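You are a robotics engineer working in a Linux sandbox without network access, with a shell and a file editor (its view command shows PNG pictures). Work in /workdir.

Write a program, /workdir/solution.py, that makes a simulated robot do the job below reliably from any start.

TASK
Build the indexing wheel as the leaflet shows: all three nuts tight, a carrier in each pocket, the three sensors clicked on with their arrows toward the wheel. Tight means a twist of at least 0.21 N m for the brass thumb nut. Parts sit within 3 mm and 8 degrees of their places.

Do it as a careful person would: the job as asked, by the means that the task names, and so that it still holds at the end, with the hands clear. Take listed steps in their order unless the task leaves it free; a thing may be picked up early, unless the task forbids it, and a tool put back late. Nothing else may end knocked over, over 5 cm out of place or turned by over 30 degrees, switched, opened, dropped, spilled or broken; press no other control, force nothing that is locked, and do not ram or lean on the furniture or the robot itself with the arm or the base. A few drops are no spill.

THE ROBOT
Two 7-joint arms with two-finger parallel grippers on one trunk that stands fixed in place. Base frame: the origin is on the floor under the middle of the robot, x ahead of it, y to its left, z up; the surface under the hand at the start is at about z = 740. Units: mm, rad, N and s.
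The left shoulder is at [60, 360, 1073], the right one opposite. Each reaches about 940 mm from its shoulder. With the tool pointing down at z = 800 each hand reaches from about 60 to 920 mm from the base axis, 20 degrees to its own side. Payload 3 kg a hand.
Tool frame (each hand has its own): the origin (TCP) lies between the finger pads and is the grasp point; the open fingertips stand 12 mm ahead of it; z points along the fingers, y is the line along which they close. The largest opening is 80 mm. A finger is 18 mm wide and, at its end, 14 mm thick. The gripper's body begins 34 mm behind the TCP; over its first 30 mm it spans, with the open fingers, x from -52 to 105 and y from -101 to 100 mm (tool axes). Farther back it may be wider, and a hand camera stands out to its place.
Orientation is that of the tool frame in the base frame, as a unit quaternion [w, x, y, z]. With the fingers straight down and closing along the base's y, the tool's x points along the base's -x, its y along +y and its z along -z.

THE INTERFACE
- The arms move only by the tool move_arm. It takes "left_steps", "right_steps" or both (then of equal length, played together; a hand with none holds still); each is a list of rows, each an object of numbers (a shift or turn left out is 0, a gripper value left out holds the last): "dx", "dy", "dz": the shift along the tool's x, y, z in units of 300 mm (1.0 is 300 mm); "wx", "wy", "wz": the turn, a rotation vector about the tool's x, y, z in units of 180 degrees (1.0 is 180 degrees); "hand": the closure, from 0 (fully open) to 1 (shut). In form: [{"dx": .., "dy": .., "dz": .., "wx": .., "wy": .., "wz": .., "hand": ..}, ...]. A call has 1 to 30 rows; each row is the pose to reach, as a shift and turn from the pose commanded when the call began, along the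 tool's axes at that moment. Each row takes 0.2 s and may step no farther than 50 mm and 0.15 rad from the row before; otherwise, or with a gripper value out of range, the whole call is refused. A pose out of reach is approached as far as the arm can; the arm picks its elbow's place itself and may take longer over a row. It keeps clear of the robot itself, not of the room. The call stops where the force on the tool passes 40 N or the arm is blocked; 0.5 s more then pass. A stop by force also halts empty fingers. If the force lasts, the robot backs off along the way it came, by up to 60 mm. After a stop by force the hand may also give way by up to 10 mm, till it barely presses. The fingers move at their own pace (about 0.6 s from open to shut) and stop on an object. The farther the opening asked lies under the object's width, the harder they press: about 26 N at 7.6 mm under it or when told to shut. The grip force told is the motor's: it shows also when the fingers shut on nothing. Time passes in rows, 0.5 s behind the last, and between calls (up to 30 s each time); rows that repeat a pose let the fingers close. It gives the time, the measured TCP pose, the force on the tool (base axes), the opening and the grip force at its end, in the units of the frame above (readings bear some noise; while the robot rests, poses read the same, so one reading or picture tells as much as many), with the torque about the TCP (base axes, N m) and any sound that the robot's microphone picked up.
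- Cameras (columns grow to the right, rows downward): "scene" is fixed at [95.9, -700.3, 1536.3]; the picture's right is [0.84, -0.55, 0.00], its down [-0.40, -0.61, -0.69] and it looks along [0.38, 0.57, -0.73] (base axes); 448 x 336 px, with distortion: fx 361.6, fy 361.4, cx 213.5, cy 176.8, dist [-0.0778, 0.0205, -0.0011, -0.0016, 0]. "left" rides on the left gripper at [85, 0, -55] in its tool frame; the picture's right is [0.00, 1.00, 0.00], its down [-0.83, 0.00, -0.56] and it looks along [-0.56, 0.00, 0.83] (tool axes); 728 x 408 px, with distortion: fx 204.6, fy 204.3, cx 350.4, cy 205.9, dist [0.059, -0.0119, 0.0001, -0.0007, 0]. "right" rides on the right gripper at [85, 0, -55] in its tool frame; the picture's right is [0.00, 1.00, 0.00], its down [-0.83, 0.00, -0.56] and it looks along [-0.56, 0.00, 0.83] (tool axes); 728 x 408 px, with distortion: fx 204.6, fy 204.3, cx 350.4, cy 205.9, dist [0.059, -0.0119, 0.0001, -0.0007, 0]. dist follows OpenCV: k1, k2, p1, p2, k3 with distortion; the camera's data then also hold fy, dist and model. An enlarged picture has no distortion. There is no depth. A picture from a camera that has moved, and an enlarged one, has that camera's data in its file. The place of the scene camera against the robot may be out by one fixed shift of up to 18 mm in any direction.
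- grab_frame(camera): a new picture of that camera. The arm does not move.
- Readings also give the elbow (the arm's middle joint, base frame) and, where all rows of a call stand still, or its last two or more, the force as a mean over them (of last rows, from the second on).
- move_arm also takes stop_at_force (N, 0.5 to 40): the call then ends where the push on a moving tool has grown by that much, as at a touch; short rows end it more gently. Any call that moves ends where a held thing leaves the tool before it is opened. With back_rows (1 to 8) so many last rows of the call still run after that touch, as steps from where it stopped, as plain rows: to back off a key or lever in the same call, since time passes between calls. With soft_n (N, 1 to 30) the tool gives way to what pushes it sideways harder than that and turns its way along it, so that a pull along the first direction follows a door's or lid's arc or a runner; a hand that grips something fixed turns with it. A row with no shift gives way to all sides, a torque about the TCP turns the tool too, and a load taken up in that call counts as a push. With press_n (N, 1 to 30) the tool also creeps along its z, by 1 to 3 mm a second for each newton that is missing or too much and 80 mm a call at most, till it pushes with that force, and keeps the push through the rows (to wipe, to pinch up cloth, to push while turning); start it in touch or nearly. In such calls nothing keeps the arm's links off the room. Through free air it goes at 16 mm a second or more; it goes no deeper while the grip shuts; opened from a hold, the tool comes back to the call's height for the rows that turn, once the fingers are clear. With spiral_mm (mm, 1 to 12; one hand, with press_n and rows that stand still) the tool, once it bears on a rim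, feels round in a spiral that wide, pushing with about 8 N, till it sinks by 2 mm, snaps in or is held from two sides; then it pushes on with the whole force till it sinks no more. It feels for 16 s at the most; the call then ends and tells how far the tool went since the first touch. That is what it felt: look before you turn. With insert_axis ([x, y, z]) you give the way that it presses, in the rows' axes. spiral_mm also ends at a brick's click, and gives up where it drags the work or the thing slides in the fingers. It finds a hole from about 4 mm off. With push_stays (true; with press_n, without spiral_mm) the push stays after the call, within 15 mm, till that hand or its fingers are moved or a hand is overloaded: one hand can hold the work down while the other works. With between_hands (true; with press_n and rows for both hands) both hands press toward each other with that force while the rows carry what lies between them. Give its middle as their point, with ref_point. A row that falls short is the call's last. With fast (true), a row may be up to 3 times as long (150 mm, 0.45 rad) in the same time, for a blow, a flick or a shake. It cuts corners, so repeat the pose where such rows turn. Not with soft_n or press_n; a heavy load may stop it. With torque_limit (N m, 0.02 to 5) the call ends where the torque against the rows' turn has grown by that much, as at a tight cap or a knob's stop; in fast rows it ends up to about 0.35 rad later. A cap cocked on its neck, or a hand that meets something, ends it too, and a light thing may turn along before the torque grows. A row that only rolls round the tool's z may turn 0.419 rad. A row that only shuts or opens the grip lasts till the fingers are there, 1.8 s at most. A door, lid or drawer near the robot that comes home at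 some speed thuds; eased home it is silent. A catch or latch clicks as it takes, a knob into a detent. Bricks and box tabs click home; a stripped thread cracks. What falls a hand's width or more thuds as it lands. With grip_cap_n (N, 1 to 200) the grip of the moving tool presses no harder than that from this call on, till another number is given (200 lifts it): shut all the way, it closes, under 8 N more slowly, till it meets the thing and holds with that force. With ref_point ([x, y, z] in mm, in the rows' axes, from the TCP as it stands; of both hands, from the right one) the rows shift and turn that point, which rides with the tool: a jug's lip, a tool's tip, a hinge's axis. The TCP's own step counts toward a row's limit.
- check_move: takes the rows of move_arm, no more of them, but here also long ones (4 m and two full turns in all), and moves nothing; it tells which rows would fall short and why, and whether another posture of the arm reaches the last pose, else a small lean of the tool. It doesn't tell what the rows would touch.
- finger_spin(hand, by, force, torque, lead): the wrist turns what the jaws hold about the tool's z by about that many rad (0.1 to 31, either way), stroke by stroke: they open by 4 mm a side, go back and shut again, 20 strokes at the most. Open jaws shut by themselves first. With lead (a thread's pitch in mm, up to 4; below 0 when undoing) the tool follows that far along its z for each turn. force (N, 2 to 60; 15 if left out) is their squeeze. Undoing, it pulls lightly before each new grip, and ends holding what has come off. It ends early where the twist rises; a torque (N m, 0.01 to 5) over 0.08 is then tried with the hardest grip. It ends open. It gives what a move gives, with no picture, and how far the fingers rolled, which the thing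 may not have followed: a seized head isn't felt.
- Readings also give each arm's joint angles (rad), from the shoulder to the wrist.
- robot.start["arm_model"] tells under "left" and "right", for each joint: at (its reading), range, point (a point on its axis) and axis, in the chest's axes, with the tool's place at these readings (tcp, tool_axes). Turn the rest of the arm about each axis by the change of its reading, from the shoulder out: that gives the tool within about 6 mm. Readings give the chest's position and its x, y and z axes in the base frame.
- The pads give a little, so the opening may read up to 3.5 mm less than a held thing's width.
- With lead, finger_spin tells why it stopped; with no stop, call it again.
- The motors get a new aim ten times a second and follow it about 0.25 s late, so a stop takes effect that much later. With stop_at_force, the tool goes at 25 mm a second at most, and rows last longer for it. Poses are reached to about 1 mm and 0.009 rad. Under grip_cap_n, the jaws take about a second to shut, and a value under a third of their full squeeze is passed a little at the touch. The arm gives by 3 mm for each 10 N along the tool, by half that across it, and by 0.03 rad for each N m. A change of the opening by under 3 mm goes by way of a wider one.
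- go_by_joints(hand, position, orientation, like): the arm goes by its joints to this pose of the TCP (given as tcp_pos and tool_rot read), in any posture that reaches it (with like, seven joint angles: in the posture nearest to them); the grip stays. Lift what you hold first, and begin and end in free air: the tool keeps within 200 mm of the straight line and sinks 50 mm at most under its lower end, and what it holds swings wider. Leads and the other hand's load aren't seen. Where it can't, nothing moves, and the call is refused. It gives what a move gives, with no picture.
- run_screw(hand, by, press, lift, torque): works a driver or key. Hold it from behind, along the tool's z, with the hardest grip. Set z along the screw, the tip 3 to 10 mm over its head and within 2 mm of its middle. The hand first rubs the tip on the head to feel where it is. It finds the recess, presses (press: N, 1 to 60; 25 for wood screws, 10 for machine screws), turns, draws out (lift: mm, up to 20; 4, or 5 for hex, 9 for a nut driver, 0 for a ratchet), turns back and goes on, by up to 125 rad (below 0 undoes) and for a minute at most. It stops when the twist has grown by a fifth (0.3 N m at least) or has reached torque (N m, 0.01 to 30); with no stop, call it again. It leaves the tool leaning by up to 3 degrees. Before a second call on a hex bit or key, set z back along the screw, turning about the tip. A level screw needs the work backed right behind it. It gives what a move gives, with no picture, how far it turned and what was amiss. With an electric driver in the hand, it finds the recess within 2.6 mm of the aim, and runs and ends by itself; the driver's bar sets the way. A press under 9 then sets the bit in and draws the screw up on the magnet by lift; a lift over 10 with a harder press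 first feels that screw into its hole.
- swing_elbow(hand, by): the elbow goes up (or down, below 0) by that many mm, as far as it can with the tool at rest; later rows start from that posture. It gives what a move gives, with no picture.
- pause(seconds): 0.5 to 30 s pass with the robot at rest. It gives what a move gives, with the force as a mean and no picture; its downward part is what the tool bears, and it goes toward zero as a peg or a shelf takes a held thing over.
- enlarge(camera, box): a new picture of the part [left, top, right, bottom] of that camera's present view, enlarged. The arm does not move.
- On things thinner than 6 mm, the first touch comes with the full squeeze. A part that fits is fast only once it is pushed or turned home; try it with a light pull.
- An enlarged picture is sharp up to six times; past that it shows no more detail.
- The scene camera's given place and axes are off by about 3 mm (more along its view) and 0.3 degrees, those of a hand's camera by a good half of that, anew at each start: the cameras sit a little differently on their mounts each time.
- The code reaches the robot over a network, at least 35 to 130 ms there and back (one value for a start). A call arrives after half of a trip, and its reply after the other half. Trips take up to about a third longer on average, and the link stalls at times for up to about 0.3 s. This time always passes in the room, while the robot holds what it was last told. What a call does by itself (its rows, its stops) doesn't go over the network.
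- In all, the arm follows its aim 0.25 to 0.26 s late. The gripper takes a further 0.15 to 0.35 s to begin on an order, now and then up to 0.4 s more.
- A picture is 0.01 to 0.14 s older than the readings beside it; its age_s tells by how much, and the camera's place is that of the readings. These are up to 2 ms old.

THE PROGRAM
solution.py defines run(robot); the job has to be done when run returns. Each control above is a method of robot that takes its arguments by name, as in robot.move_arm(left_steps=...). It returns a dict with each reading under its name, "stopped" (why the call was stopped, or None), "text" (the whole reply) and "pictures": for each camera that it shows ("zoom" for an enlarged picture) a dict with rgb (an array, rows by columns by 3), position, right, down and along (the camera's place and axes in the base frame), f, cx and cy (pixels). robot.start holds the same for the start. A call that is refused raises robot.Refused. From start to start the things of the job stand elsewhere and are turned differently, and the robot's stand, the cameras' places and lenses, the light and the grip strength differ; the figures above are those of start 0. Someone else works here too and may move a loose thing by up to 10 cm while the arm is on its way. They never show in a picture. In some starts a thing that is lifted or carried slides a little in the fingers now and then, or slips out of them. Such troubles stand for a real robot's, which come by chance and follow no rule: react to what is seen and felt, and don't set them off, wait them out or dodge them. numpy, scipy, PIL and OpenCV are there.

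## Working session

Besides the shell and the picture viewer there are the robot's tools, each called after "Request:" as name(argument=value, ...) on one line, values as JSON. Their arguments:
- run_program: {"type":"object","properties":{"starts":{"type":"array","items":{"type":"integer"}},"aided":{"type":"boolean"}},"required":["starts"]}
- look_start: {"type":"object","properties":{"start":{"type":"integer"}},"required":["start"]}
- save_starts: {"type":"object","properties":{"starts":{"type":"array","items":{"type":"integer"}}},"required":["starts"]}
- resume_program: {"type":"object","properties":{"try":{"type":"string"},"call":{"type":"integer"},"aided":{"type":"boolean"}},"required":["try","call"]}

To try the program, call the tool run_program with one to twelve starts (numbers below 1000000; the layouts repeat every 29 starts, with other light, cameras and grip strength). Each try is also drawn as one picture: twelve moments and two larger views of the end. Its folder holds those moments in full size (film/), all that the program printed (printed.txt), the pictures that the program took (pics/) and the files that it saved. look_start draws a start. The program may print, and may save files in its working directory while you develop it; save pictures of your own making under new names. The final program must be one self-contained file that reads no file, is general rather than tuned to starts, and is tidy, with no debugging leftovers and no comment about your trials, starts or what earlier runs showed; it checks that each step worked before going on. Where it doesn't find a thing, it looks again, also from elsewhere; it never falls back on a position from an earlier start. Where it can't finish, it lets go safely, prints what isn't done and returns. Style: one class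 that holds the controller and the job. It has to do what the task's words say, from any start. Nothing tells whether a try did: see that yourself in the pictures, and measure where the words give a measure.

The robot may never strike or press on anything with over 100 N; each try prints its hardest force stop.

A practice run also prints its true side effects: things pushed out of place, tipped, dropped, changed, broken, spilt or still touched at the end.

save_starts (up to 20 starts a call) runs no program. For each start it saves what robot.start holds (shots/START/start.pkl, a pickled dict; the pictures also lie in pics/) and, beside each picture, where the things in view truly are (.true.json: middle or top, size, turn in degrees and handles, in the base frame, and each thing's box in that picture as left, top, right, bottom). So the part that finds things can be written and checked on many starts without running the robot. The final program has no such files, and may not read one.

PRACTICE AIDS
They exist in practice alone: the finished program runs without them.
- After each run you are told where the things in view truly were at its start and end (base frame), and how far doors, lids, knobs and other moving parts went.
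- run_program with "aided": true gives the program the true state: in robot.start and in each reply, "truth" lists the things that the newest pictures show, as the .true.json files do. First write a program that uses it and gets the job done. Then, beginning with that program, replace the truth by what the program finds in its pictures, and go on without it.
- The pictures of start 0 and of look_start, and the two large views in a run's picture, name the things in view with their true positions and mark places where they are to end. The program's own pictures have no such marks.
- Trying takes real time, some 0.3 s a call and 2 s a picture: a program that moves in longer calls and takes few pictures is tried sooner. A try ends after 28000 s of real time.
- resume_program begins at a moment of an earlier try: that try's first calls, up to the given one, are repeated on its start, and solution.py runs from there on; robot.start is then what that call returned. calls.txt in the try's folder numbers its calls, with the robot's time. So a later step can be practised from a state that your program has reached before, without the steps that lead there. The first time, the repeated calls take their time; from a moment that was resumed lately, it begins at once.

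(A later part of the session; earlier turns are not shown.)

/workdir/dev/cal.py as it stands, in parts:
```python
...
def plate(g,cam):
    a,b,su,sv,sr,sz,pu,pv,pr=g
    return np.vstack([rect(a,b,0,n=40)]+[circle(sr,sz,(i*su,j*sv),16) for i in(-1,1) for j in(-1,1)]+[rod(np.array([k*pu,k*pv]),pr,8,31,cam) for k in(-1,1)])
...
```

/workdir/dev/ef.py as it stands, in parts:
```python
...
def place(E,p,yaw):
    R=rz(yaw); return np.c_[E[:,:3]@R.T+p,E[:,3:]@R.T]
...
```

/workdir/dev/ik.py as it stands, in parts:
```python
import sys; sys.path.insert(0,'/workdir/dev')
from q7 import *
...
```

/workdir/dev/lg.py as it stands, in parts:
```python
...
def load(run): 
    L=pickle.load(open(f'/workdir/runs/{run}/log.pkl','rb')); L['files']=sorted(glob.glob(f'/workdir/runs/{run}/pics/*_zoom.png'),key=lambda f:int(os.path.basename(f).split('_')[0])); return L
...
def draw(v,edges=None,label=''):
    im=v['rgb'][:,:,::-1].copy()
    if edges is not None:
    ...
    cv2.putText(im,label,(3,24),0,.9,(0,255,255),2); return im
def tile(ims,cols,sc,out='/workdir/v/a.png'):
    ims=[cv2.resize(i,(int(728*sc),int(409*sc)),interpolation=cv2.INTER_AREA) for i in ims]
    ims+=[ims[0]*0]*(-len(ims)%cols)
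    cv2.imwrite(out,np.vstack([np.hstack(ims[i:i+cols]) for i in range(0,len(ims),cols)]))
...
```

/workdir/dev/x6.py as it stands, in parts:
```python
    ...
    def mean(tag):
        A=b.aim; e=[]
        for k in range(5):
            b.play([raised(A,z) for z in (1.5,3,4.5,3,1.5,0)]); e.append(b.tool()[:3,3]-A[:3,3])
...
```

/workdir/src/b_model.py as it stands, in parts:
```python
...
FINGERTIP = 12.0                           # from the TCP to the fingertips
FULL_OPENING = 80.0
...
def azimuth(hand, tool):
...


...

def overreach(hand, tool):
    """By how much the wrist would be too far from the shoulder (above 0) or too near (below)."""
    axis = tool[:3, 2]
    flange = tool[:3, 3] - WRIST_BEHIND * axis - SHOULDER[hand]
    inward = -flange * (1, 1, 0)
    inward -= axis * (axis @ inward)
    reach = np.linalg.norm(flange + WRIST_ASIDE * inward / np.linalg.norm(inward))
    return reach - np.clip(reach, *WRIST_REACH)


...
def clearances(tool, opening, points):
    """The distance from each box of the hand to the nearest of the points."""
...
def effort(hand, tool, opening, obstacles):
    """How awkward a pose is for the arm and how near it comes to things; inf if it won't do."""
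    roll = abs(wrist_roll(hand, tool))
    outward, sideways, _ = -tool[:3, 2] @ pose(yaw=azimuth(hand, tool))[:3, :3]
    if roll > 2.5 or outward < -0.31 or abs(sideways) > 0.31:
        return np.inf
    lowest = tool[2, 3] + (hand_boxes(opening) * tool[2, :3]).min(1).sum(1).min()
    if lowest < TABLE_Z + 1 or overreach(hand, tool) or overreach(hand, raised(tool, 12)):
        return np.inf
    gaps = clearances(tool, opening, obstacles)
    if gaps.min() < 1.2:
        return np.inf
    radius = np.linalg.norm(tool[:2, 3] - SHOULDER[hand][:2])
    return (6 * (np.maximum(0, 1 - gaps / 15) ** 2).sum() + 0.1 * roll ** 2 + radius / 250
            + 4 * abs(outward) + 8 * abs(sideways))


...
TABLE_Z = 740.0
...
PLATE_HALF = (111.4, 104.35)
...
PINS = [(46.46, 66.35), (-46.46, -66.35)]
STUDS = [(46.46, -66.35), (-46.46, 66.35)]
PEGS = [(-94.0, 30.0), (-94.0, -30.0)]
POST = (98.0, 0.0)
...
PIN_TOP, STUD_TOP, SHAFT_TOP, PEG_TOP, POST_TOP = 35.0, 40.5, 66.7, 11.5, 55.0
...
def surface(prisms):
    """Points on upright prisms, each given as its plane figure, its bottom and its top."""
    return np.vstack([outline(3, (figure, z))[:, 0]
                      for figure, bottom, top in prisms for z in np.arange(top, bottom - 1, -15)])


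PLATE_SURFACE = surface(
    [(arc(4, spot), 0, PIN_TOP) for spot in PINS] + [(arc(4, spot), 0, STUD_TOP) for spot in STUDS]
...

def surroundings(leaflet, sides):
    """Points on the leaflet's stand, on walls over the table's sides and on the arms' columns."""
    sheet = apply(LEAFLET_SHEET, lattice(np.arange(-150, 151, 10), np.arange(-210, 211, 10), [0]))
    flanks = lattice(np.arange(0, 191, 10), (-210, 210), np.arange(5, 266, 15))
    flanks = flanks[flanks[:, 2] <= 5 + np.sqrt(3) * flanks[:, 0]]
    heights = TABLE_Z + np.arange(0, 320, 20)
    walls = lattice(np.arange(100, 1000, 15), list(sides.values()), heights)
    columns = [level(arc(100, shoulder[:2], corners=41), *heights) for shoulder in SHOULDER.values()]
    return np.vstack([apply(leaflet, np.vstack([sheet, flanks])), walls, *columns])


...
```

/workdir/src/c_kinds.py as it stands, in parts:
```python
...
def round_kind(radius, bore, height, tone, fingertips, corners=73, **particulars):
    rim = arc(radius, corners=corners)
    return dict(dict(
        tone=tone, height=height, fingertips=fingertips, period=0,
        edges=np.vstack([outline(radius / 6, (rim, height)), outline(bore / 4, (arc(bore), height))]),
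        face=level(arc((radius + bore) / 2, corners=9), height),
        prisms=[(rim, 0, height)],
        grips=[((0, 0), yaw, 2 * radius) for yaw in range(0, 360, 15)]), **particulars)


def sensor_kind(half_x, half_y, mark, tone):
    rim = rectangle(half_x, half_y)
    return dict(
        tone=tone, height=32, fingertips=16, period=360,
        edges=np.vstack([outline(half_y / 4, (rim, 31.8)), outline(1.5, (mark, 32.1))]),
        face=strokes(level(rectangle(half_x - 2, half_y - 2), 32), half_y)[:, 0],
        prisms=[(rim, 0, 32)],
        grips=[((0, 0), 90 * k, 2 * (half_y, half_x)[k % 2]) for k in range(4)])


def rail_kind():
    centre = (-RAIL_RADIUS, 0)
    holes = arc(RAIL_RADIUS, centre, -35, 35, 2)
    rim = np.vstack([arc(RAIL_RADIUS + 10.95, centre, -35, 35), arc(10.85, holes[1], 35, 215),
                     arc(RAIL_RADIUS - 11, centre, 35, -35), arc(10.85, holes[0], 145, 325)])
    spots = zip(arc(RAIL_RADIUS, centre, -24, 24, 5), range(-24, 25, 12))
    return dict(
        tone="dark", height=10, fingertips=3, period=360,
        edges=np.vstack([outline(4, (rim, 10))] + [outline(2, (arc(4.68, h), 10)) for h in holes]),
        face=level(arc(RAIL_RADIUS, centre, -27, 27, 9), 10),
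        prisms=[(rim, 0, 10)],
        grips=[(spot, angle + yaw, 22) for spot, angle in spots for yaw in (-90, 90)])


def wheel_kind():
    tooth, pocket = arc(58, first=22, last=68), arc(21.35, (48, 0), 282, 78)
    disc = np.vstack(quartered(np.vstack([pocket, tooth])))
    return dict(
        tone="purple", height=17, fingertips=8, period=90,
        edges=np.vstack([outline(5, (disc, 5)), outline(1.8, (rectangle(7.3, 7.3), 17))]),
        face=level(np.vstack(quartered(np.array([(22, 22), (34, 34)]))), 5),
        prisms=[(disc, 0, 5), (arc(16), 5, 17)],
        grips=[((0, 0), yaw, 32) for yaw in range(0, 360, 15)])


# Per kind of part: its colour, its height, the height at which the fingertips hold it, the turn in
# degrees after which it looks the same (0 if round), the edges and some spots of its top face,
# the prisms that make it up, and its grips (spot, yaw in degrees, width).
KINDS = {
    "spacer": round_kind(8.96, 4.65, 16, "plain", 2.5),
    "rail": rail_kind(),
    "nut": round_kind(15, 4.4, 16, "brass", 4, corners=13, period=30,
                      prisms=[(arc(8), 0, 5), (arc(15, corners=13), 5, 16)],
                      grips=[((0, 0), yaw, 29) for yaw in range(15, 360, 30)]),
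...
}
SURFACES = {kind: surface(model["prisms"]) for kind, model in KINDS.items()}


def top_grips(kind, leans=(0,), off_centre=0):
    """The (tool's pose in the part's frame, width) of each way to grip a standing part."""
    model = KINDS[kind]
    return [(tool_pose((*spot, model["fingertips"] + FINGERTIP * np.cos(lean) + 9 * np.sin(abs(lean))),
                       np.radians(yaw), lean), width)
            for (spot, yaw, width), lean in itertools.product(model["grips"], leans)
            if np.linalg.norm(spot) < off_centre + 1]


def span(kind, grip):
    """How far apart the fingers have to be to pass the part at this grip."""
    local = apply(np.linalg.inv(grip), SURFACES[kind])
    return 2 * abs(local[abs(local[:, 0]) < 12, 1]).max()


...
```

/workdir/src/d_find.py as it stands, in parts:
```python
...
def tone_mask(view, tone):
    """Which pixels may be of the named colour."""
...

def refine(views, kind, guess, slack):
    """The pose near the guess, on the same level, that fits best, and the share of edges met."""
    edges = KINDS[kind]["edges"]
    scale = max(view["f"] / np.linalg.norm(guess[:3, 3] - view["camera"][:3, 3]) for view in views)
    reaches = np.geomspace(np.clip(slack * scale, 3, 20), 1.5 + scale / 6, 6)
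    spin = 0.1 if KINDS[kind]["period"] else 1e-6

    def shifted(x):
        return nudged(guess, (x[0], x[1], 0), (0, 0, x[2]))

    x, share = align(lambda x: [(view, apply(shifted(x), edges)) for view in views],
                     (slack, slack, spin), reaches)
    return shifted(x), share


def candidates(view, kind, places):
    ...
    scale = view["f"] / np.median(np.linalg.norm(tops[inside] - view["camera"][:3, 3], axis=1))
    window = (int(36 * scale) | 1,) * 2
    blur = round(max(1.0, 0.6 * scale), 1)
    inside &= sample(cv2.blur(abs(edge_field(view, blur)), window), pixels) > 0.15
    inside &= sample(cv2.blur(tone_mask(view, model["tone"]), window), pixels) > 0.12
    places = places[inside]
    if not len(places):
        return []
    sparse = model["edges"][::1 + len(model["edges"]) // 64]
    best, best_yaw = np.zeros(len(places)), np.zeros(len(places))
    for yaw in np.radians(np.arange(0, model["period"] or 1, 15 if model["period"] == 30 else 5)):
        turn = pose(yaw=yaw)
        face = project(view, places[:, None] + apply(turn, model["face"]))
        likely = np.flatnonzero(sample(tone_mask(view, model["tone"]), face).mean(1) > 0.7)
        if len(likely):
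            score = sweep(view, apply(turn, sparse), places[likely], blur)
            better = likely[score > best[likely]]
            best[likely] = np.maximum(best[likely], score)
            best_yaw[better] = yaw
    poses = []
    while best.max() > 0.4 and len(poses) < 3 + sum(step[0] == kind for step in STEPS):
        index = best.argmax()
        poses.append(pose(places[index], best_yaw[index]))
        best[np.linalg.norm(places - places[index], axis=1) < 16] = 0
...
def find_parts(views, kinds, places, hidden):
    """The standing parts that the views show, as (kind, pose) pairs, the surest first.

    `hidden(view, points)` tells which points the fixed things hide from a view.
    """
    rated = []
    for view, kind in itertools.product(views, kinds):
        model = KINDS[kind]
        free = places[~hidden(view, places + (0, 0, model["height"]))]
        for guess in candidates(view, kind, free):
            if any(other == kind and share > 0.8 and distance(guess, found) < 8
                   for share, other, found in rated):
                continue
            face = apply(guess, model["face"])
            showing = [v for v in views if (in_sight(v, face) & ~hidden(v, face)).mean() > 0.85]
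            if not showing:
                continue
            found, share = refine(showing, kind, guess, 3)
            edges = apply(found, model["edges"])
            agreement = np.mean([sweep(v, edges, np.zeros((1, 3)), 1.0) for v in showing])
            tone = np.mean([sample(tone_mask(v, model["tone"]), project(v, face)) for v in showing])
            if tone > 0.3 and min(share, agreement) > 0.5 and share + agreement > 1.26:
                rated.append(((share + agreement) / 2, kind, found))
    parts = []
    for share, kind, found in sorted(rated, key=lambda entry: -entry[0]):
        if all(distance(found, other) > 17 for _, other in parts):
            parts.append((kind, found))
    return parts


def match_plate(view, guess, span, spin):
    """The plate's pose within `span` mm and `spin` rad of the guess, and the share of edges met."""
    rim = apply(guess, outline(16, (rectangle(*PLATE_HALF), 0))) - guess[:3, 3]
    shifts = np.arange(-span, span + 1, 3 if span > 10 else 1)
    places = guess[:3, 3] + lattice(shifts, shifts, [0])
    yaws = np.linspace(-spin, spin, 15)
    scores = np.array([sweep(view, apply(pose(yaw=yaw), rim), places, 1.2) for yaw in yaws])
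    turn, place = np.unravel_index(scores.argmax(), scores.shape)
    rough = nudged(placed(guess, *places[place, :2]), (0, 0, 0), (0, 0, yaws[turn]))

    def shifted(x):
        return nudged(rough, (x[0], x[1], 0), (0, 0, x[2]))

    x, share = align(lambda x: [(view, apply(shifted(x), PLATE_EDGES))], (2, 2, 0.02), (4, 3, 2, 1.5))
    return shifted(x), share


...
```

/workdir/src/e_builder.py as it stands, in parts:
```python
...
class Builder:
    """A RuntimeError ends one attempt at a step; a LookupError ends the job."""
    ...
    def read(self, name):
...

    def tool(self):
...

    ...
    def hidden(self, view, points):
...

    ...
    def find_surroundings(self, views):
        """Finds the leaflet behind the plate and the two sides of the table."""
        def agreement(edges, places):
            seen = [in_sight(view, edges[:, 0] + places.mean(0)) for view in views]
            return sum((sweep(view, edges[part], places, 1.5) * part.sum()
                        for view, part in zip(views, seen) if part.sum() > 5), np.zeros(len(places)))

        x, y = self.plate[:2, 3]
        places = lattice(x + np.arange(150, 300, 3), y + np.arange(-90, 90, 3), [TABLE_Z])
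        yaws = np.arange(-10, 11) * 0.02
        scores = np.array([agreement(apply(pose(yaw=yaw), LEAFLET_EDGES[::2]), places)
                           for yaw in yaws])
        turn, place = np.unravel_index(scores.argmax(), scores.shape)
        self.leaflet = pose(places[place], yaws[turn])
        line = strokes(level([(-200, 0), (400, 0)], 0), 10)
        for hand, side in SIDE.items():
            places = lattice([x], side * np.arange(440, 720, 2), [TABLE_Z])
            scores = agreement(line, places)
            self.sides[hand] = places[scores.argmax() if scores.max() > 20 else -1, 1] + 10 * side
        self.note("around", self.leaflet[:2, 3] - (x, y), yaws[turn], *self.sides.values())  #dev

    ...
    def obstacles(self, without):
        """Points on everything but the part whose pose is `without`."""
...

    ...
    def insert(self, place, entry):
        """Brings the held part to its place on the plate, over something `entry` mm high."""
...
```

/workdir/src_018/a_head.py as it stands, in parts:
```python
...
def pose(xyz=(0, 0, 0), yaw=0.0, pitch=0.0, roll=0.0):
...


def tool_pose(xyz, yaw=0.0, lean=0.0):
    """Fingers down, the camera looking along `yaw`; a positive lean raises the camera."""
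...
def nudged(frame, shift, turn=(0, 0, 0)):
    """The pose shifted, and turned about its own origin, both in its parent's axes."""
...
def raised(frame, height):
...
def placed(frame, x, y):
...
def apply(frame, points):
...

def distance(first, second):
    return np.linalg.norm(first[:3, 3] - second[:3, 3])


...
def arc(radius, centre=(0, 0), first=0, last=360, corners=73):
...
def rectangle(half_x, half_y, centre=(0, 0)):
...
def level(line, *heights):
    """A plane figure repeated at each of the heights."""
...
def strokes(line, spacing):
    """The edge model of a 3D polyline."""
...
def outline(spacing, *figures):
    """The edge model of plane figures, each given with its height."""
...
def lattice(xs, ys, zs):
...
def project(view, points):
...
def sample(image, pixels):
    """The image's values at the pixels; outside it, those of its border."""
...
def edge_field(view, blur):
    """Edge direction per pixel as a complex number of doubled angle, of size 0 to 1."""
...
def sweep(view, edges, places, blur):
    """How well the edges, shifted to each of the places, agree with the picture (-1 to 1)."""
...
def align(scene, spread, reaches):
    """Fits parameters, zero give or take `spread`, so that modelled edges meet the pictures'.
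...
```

```bash
cd /workdir && cp -r src src_022 && cat > dev/ed.py <<'E'
class Ed:
    def __init__(s,n): s.p=f'/workdir/src/{n}.py'; s.s=open(s.p).read()
    def rep(s,a,b,n=1):
        assert s.s.count(a)==n,(s.s.count(a),a); s.s=s.s.replace(a,b); s.save()
    def cut(s,a,b,new):
        assert s.s.count(a)==1,(s.s.count(a),a); i=s.s.index(a); j=s.s.index(b,i) if b else len(s.s); s.s=s.s[:i]+new+s.s[j:]; s.save()
    def save(s): open(s.p,'w').write(s.s)
A,B,C,D,E=[Ed(n) for n in ('a_head','b_model','c_kinds','d_find','e_builder')]
E
python3 - <<'X'
import sys; sys.path.insert(0,'dev')
from ed import *
A.rep('''def distance(first, second):''','''def stands(frame):
    return frame[2, 2] > 0.95


def distance(first, second):''')
B.rep('''def overreach(hand, tool):''','''def swung(hand, tool, x, y):
    """The pose moved to x and y, and turned as the whole arm turns on its way there."""
    moved = placed(tool, x, y)
    return nudged(moved, (0, 0, 0), (0, 0, azimuth(hand, moved) - azimuth(hand, tool)))


def overreach(hand, tool):''')
B.rep('gaps = clearances(tool, opening, obstacles)','gaps = clearances(tool, opening, obstacles[obstacles[:, 2] > lowest - 1])')
B.rep('for figure, bottom, top in prisms for z in np.arange(top, bottom - 1, -15)])','for figure, bottom, top in prisms for z in [*np.arange(top, bottom, -15), bottom]])')
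B.cut('PLATE_SURFACE = surface(','def surroundings','''PLATE_SURFACE = np.vstack([lattice(range(-104, 105, 13), range(-97, 98, 13), [0]), surface(
    [(arc(4, spot), 0, PIN_TOP) for spot in PINS] + [(arc(4, spot), 0, STUD_TOP) for spot in STUDS]
    + [(arc(4, spot), 0, PEG_TOP) for spot in PEGS]
    + [(arc(4), 40, SHAFT_TOP), (rectangle(7, 7), 0, 40), (rectangle(8, 10, POST), 0, 45),
       (rectangle(3, 6, POST), 45, POST_TOP), (rectangle(*PLATE_HALF), -30, 0)])])


''')
C.cut('def top_grips','def span','''def fingers_over(spot, height, yaw, lean):
    """The tool's pose over a spot, with the lowest corner of its fingertips at the height."""
    return tool_pose((*spot, height + FINGERTIP * np.cos(lean) + 9 * np.sin(abs(lean))), yaw, lean)


def top_grips(kind, leans=(0,), off_centre=0):
    """The (tool's pose in the part's frame, width) of each way to grip a standing part."""
    model = KINDS[kind]
    return [(fingers_over(spot, model["fingertips"], np.radians(yaw), lean), width)
            for (spot, yaw, width), lean in itertools.product(model["grips"], leans)
            if np.linalg.norm(spot) < off_centre + 1]


''')
C.s+='''

def rested(kind, frame):
    """The part's pose, turned as `frame`, when it rests on z = 0 with its middle over the origin."""
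    x, y, _ = apply(frame, (0, 0, KINDS[kind]["height"] / 2))
    return nudged(frame, (-x, -y, -apply(frame, SURFACES[kind])[:, 2].min()))


def rests(kind):
    """The ways in which a part may come to rest after a fall."""
    return [rested(kind, pose((0, 0, 0), 0, pitch * np.pi / 2, roll * np.pi / 2))
            for pitch, roll in ((0, 0), *KINDS[kind]["falls"])]


def level_yaws(part):
    """The four level directions along and across a fallen part."""
    x, y, _ = part[:3, abs(part[2, :3]).argmin()]
    return np.arctan2(y, x) + np.arange(4) * np.pi / 2


def fallen_grips(kind, part, leans):
    """The ways to grip a part that lies on its side or its head, as `top_grips` gives them."""
    part = rested(kind, part)
    height = max(2, apply(part, SURFACES[kind])[:, 2].max() / 2 - 10)
    tools = [fingers_over((0, 0), height, yaw, lean) for yaw in level_yaws(part) for lean in leans]
    grips = [np.linalg.inv(part) @ placed(tool, *(-6 * tool[:2, 2])) for tool in tools]
    return [(grip, span(kind, grip)) for grip in grips if span(kind, grip) + 12 < FULL_OPENING]


def tipped(kind, part):
    """The poses, a little over z = 0, that a fallen part takes on when it is tipped upward."""
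    turns = [nudged(part, (0, 0, 0), np.ptp(TIPPING_LEANS) * pose(yaw=yaw)[:3, 0])
             for yaw in level_yaws(part)]
    return [raised(rested(kind, turn), height)
            for height in (0, 3, 6) for turn in turns if turn[2, 2] > part[2, 2] + 0.5]
'''; C.save()
C.rep('fingertips=fingertips, period=0,','fingertips=fingertips, period=0, falls=[(1, 0)],')
C.rep('''fingertips=16, period=360,''','''fingertips=16, period=360,
        falls=[(1, 0), (-1, 0), (0, 1), (0, -1), (2, 0)],''')
C.rep('fingertips=3, period=360,','fingertips=3, period=360, falls=[],')
C.rep('fingertips=8, period=90,','fingertips=8, period=90, falls=[],')
C.rep('corners=13, period=30,\n','corners=13, period=30, falls=[(1, 0), (2, 0)],\n')
C.rep('''# degrees after which it looks the same (0 if round), the edges and some spots of its top face,
# the prisms that make it up, and its grips (spot, yaw in degrees, width).''','''# degrees after which it looks the same (0 if round), the quarter turns of pitch and roll by which
# it may fall over, the edges and some spots of its top face, the prisms that make it up, and its
# grips (spot, yaw in degrees, width).''')
C.rep('''for kind, model in KINDS.items()}
''','''for kind, model in KINDS.items()}
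TIPPING_LEANS = (-0.55, 0.9)    # as far as the hand can lean with its fingertips at the table
''')
D.cut('def refine(','    sparse = ','''def visible_edges(kind, place, view):
    """A part's edge model: of its top if it stands, else of all that the view can see of it."""
    model = KINDS[kind]
    if stands(place):
        return model["edges"]
    eye = apply(np.linalg.inv(place), view["camera"][:3, 3])
    edges = [model["edges"]] if eye[2] > model["height"] + 20 else []

    def facing(starts, ends):
        return ((eye[:2] - starts) * (ends - starts)[:, ::-1]) @ (1, -1) > 0

    for figure, bottom, top in model["prisms"]:
        rim = outline(2, (figure, 0))
        near = facing(rim[:, 0, :2], rim[:, 1, :2])
        edges += [rim[near | (eye[2] < bottom)] + (0, 0, bottom), rim[near] + (0, 0, top)]
        sides = facing(figure[:-1], figure[1:])
        flanks = (np.logical_or if len(sides) == 4 else np.logical_xor)(sides, np.roll(sides, 1))
        edges += [strokes(level([corner], bottom, top), 2) for corner in figure[:-1][flanks]]
    return np.vstack(edges)


def scale_at(view, point):
    """Pixels per mm."""
    return view["f"] / np.linalg.norm(point - view["camera"][:3, 3])


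def refine(views, kind, guess, slack):
    """The pose near the guess, on the same level, that fits best, and the share of edges met."""
    pairs = [(view, visible_edges(kind, guess, view)) for view in views]
    scale = max(scale_at(view, guess[:3, 3]) for view in views)
    reaches = np.geomspace(np.clip(slack * scale, 3, 20), 1.5 + scale / 6, 6)
    spin = 0.1 if KINDS[kind]["period"] or not stands(guess) else 1e-6

    def shifted(x):
        return nudged(guess, (x[0], x[1], 0), (0, 0, x[2]))

    x, share = align(lambda x: [(view, apply(shifted(x), edges)) for view, edges in pairs],
                     (slack, slack, spin), reaches)
    return shifted(x), share


def agreement(views, kind, place):
    """How well the pictures' edges run along the part's (-1 to 1)."""
    return np.mean([sweep(view, apply(place, visible_edges(kind, place, view)), np.zeros((1, 3)),
                          max(1, round(scale_at(view, place[:3, 3]) / 3))) for view in views])


def busy(view, kind, places):
    """Those of the places around which the view shows edges and some of the part's colour."""
    tops = places + (0, 0, KINDS[kind]["height"])
    pixels = project(view, tops)
    inside = np.all((pixels > 0) & (pixels < view["log"].shape[1::-1]), axis=1)
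    if inside.any():
        window = (int(36 * scale_at(view, np.median(tops[inside], axis=0))) | 1,) * 2
        inside &= sample(cv2.blur(abs(edge_field(view, 1)), window), pixels) > 0.15
        inside &= sample(cv2.blur(tone_mask(view, KINDS[kind]["tone"]), window), pixels) > 0.12
    return places[inside]


def candidates(view, kind, places):
    """Poses, among the places, at which this view may show a standing part of the kind."""
    model = KINDS[kind]
    places = busy(view, kind, places)
    if not len(places):
        return []
''')
D.rep('places[likely], blur)','places[likely], 1)')
D.rep('''            edges = apply(found, model["edges"])
            agreement = np.mean([sweep(v, edges, np.zeros((1, 3)), 1.0) for v in showing])
''','''            along = agreement(showing, kind, found)
''')
D.rep('''min(share, agreement) > 0.5 and share + agreement > 1.26:
                rated.append(((share + agreement) / 2, kind, found))''','''min(share, along) > 0.5 and share + along > 1.26:
                rated.append(((share + along) / 2, kind, found))''')
D.rep('''def match_plate(''','''def sweep_rests(views, kind, places):
    """For each way that the part may rest, its best (score, pose) at places close together."""
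    middle = places.mean(0)
    for rest in rests(kind):
        options = []
        for yaw in range(0, (KINDS[kind]["period"] or 1) if stands(rest) else 360, 10):
            guess = pose(middle, np.radians(yaw)) @ rest
            scores = np.mean([sweep(view, apply(guess, visible_edges(kind, guess, view)[::2]),
                                    places - middle, max(1, round(scale_at(view, middle))))
                              for view in views], axis=0)
            options.append((scores.max(), nudged(guess, places[scores.argmax()] - middle)))
        yield max(options, key=lambda option: option[0])


def suspects(views, kind, places, hidden):
    """The likeliest few places at which a part may have come to rest, any way up."""
    rated = []
    for view in views:
        near = busy(view, kind, places[~hidden(view, places + (0, 0, 9))])
        cells = np.unique(near // 40, axis=0, return_inverse=True)[1].ravel()
        for cell in (near[cells == index] for index in np.unique(cells)):
            score, guess = max(sweep_rests([view], kind, cell), key=lambda option: option[0])
            rated.append((score, *apply(guess, (0, 0, KINDS[kind]["height"] / 2))[:2], cell[0, 2]))
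    spots = []
    for score, *spot in sorted(rated, reverse=True):
        if score > 0.4 and all(np.linalg.norm(np.subtract(spot, other)) > 25 for other in spots):
            spots.append(np.array(spot))
            SCORES.append(score)  #dev
    return spots[:3]


SCORES = []  #dev
def match_stray(views, kind, spot):
    """The pose, any way up, that fits a part near the spot best, and how well (0 to 1)."""
    options, shifts = [], np.arange(-9, 10, 1.5)
    for _, guess in sweep_rests(views, kind, spot + lattice(shifts, shifts, [0])):
        rest = rested(kind, guess)
        for yaw in np.arange(4) * np.pi / 2:
            found, share = refine(views, kind, pose((guess - rest)[:3, 3], yaw) @ rest, 2)
            options.append((found, (share + agreement(views, kind, found)) / 2))
    SCORES.append([(round(s, 2), p[2, :3].round().tolist(), p[:2, 2].round(1).tolist()) for p, s in sorted(options, key=lambda o: -o[1])[:4]])  #dev
    return max(options, key=lambda option: option[1])


def match_plate(''')
E.rep('''        def agreement(edges, places):''','''        def support(edges, places):''')
E.rep('[agreement(apply(pose(yaw=yaw), LEAFLET','[support(apply(pose(yaw=yaw), LEAFLET')
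E.rep('scores = agreement(line, places)','scores = support(line, places)')
X
cat > dev/y1.py <<'E'
import sys,time; sys.path.insert(0,'/workdir/dev')
from lg import *
ims=[]
for s in sys.argv[1:]:
    L=load(f'022_start{s}'); 
    if not L['snaps']: continue
    b=Builder.__new__(Builder); vars(b).update(L['snaps'][0][1])
    for kind,spot,i in L['drops']:
        v=view(L,i); t=time.time(); SCORES.clear()
        places=np.vstack([lattice(b.plate[0,3]+np.arange(-250,400,2),np.arange(-678,550,2),[TABLE_Z]),apply(b.plate,lattice(np.arange(-110,111,2),np.arange(-104,105,2),[0]))])
        places=places[KDTree([p[:3,3] for k,p in b.loose]).query(places)[0]>17]
        sp=suspects([v],kind,places,b.hidden); sc=list(SCORES)
        print(s,i,kind,round(time.time()-t,1),[(x.round().tolist(),round(float(c),2)) for x,c in zip(sp,sc)])
        e=None
        if sp:
            P,q=match_stray([v],kind,sp[0]); e=apply(P,visible_edges(kind,P,v)); print('    ',str(SCORES[-1]).replace('np.float64',''))
        im=draw(v,e)[:,160:569].copy(); cv2.putText(im,f'{s}:{i} {kind}',(3,24),0,.9,(0,255,255),2); ims.append(cv2.resize(im,(270,270),interpolation=cv2.INTER_AREA))
ims+=[ims[0]*0]*(-len(ims)%7)
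cv2.imwrite('/workdir/v/a.png',np.vstack([np.hstack(ims[i:i+7]) for i in range(0,len(ims),7)]))
E
python3 dev/y1.py 7 9 20 26
```

```text
7 25 spacer 3.1 [([348.0, -116.0, 740.0], 0.98), ([416.0, -338.0, 740.0], 0.96), ([518.0, -356.0, 740.0], 0.66)]
     [((0.99), [0.0, 0.0, 1.0], [0.0, 0.0]), ((0.99), [0.0, 0.0, 1.0], [0.0, 0.0]), ((0.99), [0.0, 0.0, 1.0], [0.0, 0.0]), ((0.99), [0.0, 0.0, 1.0], [0.0, 0.0])]
7 28 carrier 6.9 [([648.0, -226.0, 740.0], 0.61), ([510.0, -350.0, 740.0], 0.53), ([592.0, -264.0, 740.0], 0.47)]
     [((0.54), [0.0, 0.0, 1.0], [0.0, 0.0]), ((0.51), [0.0, 0.0, 1.0], [0.0, 0.0]), ((0.51), [0.0, 0.0, 1.0], [0.0, 0.0]), ((0.49), [0.0, 0.0, 1.0], [0.0, 0.0])]
7 31 sensor 1.4 [([518.0, -346.0, 740.0], 0.75), ([656.0, -222.0, 740.0], 0.53)]
     [((0.91), [-1.0, 0.0, 0.0], [1.0, 0.0]), ((0.91), [1.0, 0.0, 0.0], [1.0, 0.0]), ((0.85), [-1.0, 0.0, 0.0], [-1.0, -0.0]), ((0.84), [1.0, 0.0, 0.0], [-1.0, -0.0])]
7 36 nut 0.3 [([400.0, 324.0, 740.0], 0.86)]
     [((0.78), [0.0, 0.0, 1.0], [0.0, 0.0]), ((0.75), [0.0, 0.0, 1.0], [0.0, 0.0]), ((0.75), [0.0, 0.0, 1.0], [0.0, 0.0]), ((0.75), [0.0, 0.0, 1.0], [0.0, 0.0])]
7 41 sensor 0.8 [([490.0, 70.0, 786.0], 0.84)]
     [((0.89), [-1.0, 0.0, 0.0], [0.8, 0.6]), ((0.87), [1.0, 0.0, 0.0], [0.8, 0.6]), ((0.85), [1.0, 0.0, 0.0], [-0.8, -0.6]), ((0.77), [0.0, -1.0, 0.0], [0.8, 0.6])]
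7 44 spacer 3.7 [([492.0, 62.0, 786.0], 0.98), ([600.0, -176.0, 740.0], 0.63), ([408.0, -6.0, 786.0], 0.52)]
     [((0.79), [0.0, 0.0, 1.0], [0.0, 0.0]), ((0.79), [0.0, 0.0, 1.0], [0.0, 0.0]), ((0.79), [0.0, 0.0, 1.0], [0.0, 0.0]), ((0.78), [0.0, 0.0, 1.0], [0.0, 0.0])]
9 25 spacer 2.6 [([468.0, 194.0, 740.0], 0.97), ([476.0, 368.0, 740.0], 0.76), ([558.0, 234.0, 740.0], 0.54)]
     [((0.9), [0.0, 0.0, 1.0], [0.0, 0.0]), ((0.9), [0.0, 0.0, 1.0], [0.0, 0.0]), ((0.9), [0.0, 0.0, 1.0], [0.0, 0.0]), ((0.89), [0.0, 0.0, 1.0], [0.0, 0.0])]
9 34 nut 0.7 [([334.0, 314.0, 740.0], 0.93)]
     [((0.74), [0.0, 0.0, 1.0], [0.0, 0.0]), ((0.73), [0.0, 0.0, 1.0], [0.0, 0.0]), ((0.73), [-0.0, 0.0, -1.0], [-0.0, -0.0]), ((0.72), [-0.0, 0.0, -1.0], [-0.0, 0.0])]
9 37 carrier 5.4 [([604.0, -214.0, 740.0], 0.97), ([504.0, -236.0, 740.0], 0.51), ([478.0, -240.0, 740.0], 0.44)]
     [((0.98), [0.0, 0.0, 1.0], [0.0, 0.0]), ((0.98), [0.0, 0.0, 1.0], [0.0, 0.0]), ((0.98), [0.0, 0.0, 1.0], [0.0, 0.0]), ((0.98), [0.0, 0.0, 1.0], [0.0, 0.0])]
9 40 sensor 1.8 [([490.0, 68.0, 786.0], 0.8), ([518.0, -236.0, 740.0], 0.6)]
     [((0.92), [-1.0, 0.0, 0.0], [0.7, 0.7]), ((0.9), [1.0, 0.0, 0.0], [0.7, 0.7]), ((0.87), [1.0, 0.0, 0.0], [-0.7, -0.7]), ((0.83), [0.0, 1.0, 0.0], [0.7, 0.7])]
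9 43 spacer 3.8 [([498.0, 110.0, 786.0], 0.98), ([488.0, 66.0, 786.0], 0.78), ([510.0, 22.0, 786.0], 0.57)]
     [((0.91), [0.0, 0.0, 1.0], [0.0, 0.0]), ((0.91), [0.0, 0.0, 1.0], [0.0, 0.0]), ((0.91), [0.0, 0.0, 1.0], [0.0, 0.0]), ((0.9), [0.0, 0.0, 1.0], [0.0, 0.0])]
20 25 spacer 3.2 [([572.0, 412.0, 740.0], 0.72), ([602.0, 270.0, 740.0], 0.54), ([638.0, 288.0, 740.0], 0.53)]
     [((0.72), [-1.0, 0.0, 0.0], [0.7, 0.7]), ((0.69), [-1.0, 0.0, 0.0], [0.7, -0.7]), ((0.67), [-1.0, 0.0, 0.0], [-0.7, 0.7]), ((0.51), [-1.0, 0.0, 0.0], [-0.8, -0.6])]
20 28 carrier 4.8 [([596.0, -174.0, 740.0], 0.94), ([712.0, -248.0, 740.0], 0.51), ([644.0, -344.0, 740.0], 0.48)]
     [((0.99), [0.0, 0.0, 1.0], [0.0, 0.0]), ((0.99), [0.0, 0.0, 1.0], [0.0, 0.0]), ((0.98), [0.0, 0.0, 1.0], [0.0, 0.0]), ((0.98), [0.0, 0.0, 1.0], [0.0, 0.0])]
20 31 sensor 1.8 [([434.0, -344.0, 740.0], 0.79), ([556.0, -240.0, 740.0], 0.78)]
     [((0.93), [-1.0, 0.0, 0.0], [1.0, 0.1]), ((0.9), [1.0, 0.0, 0.0], [1.0, 0.1]), ((0.87), [-1.0, 0.0, 0.0], [-1.0, -0.1]), ((0.83), [1.0, 0.0, 0.0], [-1.0, -0.1])]
20 34 scanner 10.7 [([536.0, -330.0, 740.0], 0.69), ([440.0, -346.0, 740.0], 0.49), ([644.0, -346.0, 740.0], 0.45)]
     [((0.9), [0.0, -1.0, 0.0], [1.0, 0.1]), ((0.9), [0.0, 1.0, 0.0], [1.0, 0.1]), ((0.76), [0.0, 1.0, 0.0], [-1.0, -0.1]), ((0.73), [0.0, -1.0, 0.0], [-1.0, -0.1])]
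20 37 nut 0.5 [([330.0, -292.0, 740.0], 0.95)]
     [((0.87), [0.0, 0.0, 1.0], [0.0, 0.0]), ((0.85), [0.0, 0.0, 1.0], [0.0, 0.0]), ((0.84), [0.0, 0.0, 1.0], [0.0, 0.0]), ((0.83), [0.0, 0.0, 1.0], [0.0, 0.0])]
20 42 sensor 1.1 [([546.0, 70.0, 786.0], 0.87)]
     [((0.94), [-1.0, 0.0, 0.0], [0.7, 0.7]), ((0.91), [1.0, 0.0, 0.0], [0.8, 0.7]), ((0.91), [-1.0, 0.0, 0.0], [-0.8, -0.7]), ((0.8), [1.0, 0.0, 0.0], [-0.8, -0.7])]
20 45 spacer 5.1 [([546.0, 64.0, 786.0], 0.93), ([678.0, -178.0, 740.0], 0.55), ([616.0, 192.0, 740.0], 0.55)]
     [((0.74), [0.0, 0.0, 1.0], [0.0, 0.0]), ((0.74), [0.0, 0.0, 1.0], [0.0, 0.0]), ((0.74), [0.0, 0.0, 1.0], [0.0, 0.0]), ((0.74), [0.0, 0.0, 1.0], [0.0, 0.0])]
26 25 spacer 3.9 [([514.0, -314.0, 740.0], 0.65), ([598.0, -116.0, 740.0], 0.62), ([442.0, -104.0, 740.0], 0.61)]
     [((0.8), [-1.0, 0.0, 0.0], [1.0, 0.1]), ((0.69), [-1.0, 0.0, 0.0], [-1.0, -0.1]), ((0.64), [-1.0, 0.0, 0.0], [-0.2, 1.0]), ((0.57), [-1.0, 0.0, 0.0], [0.1, -1.0])]
26 28 carrier 5.6 [([422.0, -144.0, 740.0], 0.49), ([446.0, -330.0, 740.0], 0.46), ([500.0, -312.0, 740.0], 0.42)]
     [((0.42), [0.0, 0.0, 1.0], [0.0, 0.0]), ((0.41), [0.0, 0.0, 1.0], [0.0, 0.0]), ((0.41), [0.0, 0.0, 1.0], [0.0, 0.0]), ((0.4), [0.0, 0.0, 1.0], [0.0, 0.0])]
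26 31 sensor 2.2 [([590.0, -268.0, 740.0], 0.85), ([590.0, -346.0, 740.0], 0.79)]
     [((0.9), [0.0, 0.0, 1.0], [0.0, 0.0]), ((0.85), [-0.0, 0.0, -1.0], [-0.0, 0.0]), ((0.85), [-0.0, 0.0, -1.0], [0.0, -0.0]), ((0.6), [1.0, 0.0, 0.0], [0.3, -0.9])]
26 34 scanner 16.8 [([588.0, -146.0, 740.0], 0.79), ([510.0, -160.0, 740.0], 0.64), ([586.0, -332.0, 740.0], 0.48)]
     [((0.86), [1.0, 0.0, 0.0], [0.9, 0.4]), ((0.86), [-1.0, 0.0, 0.0], [0.9, 0.4]), ((0.79), [-0.0, 0.0, -1.0], [-0.0, -0.0]), ((0.79), [-0.0, 0.0, -1.0], [0.0, 0.0])]
26 37 nut 0.5 [([402.0, -278.0, 740.0], 0.89)]
     [((0.89), [0.0, 0.0, 1.0], [0.0, 0.0]), ((0.87), [0.0, 0.0, 1.0], [0.0, 0.0]), ((0.86), [0.0, 0.0, 1.0], [0.0, 0.0]), ((0.85), [0.0, 0.0, 1.0], [0.0, 0.0])]
26 42 sensor 1.1 [([498.0, 76.0, 786.0], 0.77)]
     [((0.85), [0.0, -1.0, 0.0], [0.7, 0.7]), ((0.84), [0.0, 1.0, 0.0], [0.7, 0.7]), ((0.82), [0.0, 1.0, 0.0], [-0.7, -0.7]), ((0.77), [0.0, -1.0, 0.0], [-0.7, -0.7])]
26 45 spacer 5.0 [([512.0, 60.0, 786.0], 0.96), ([600.0, -150.0, 740.0], 0.68), ([412.0, 152.0, 740.0], 0.58)]
     [((0.99), [0.0, 0.0, 1.0], [0.0, 0.0]), ((0.99), [0.0, 0.0, 1.0], [0.0, 0.0]), ((0.99), [0.0, 0.0, 1.0], [0.0, 0.0]), ((0.99), [0.0, 0.0, 1.0], [0.0, 0.0])]
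```

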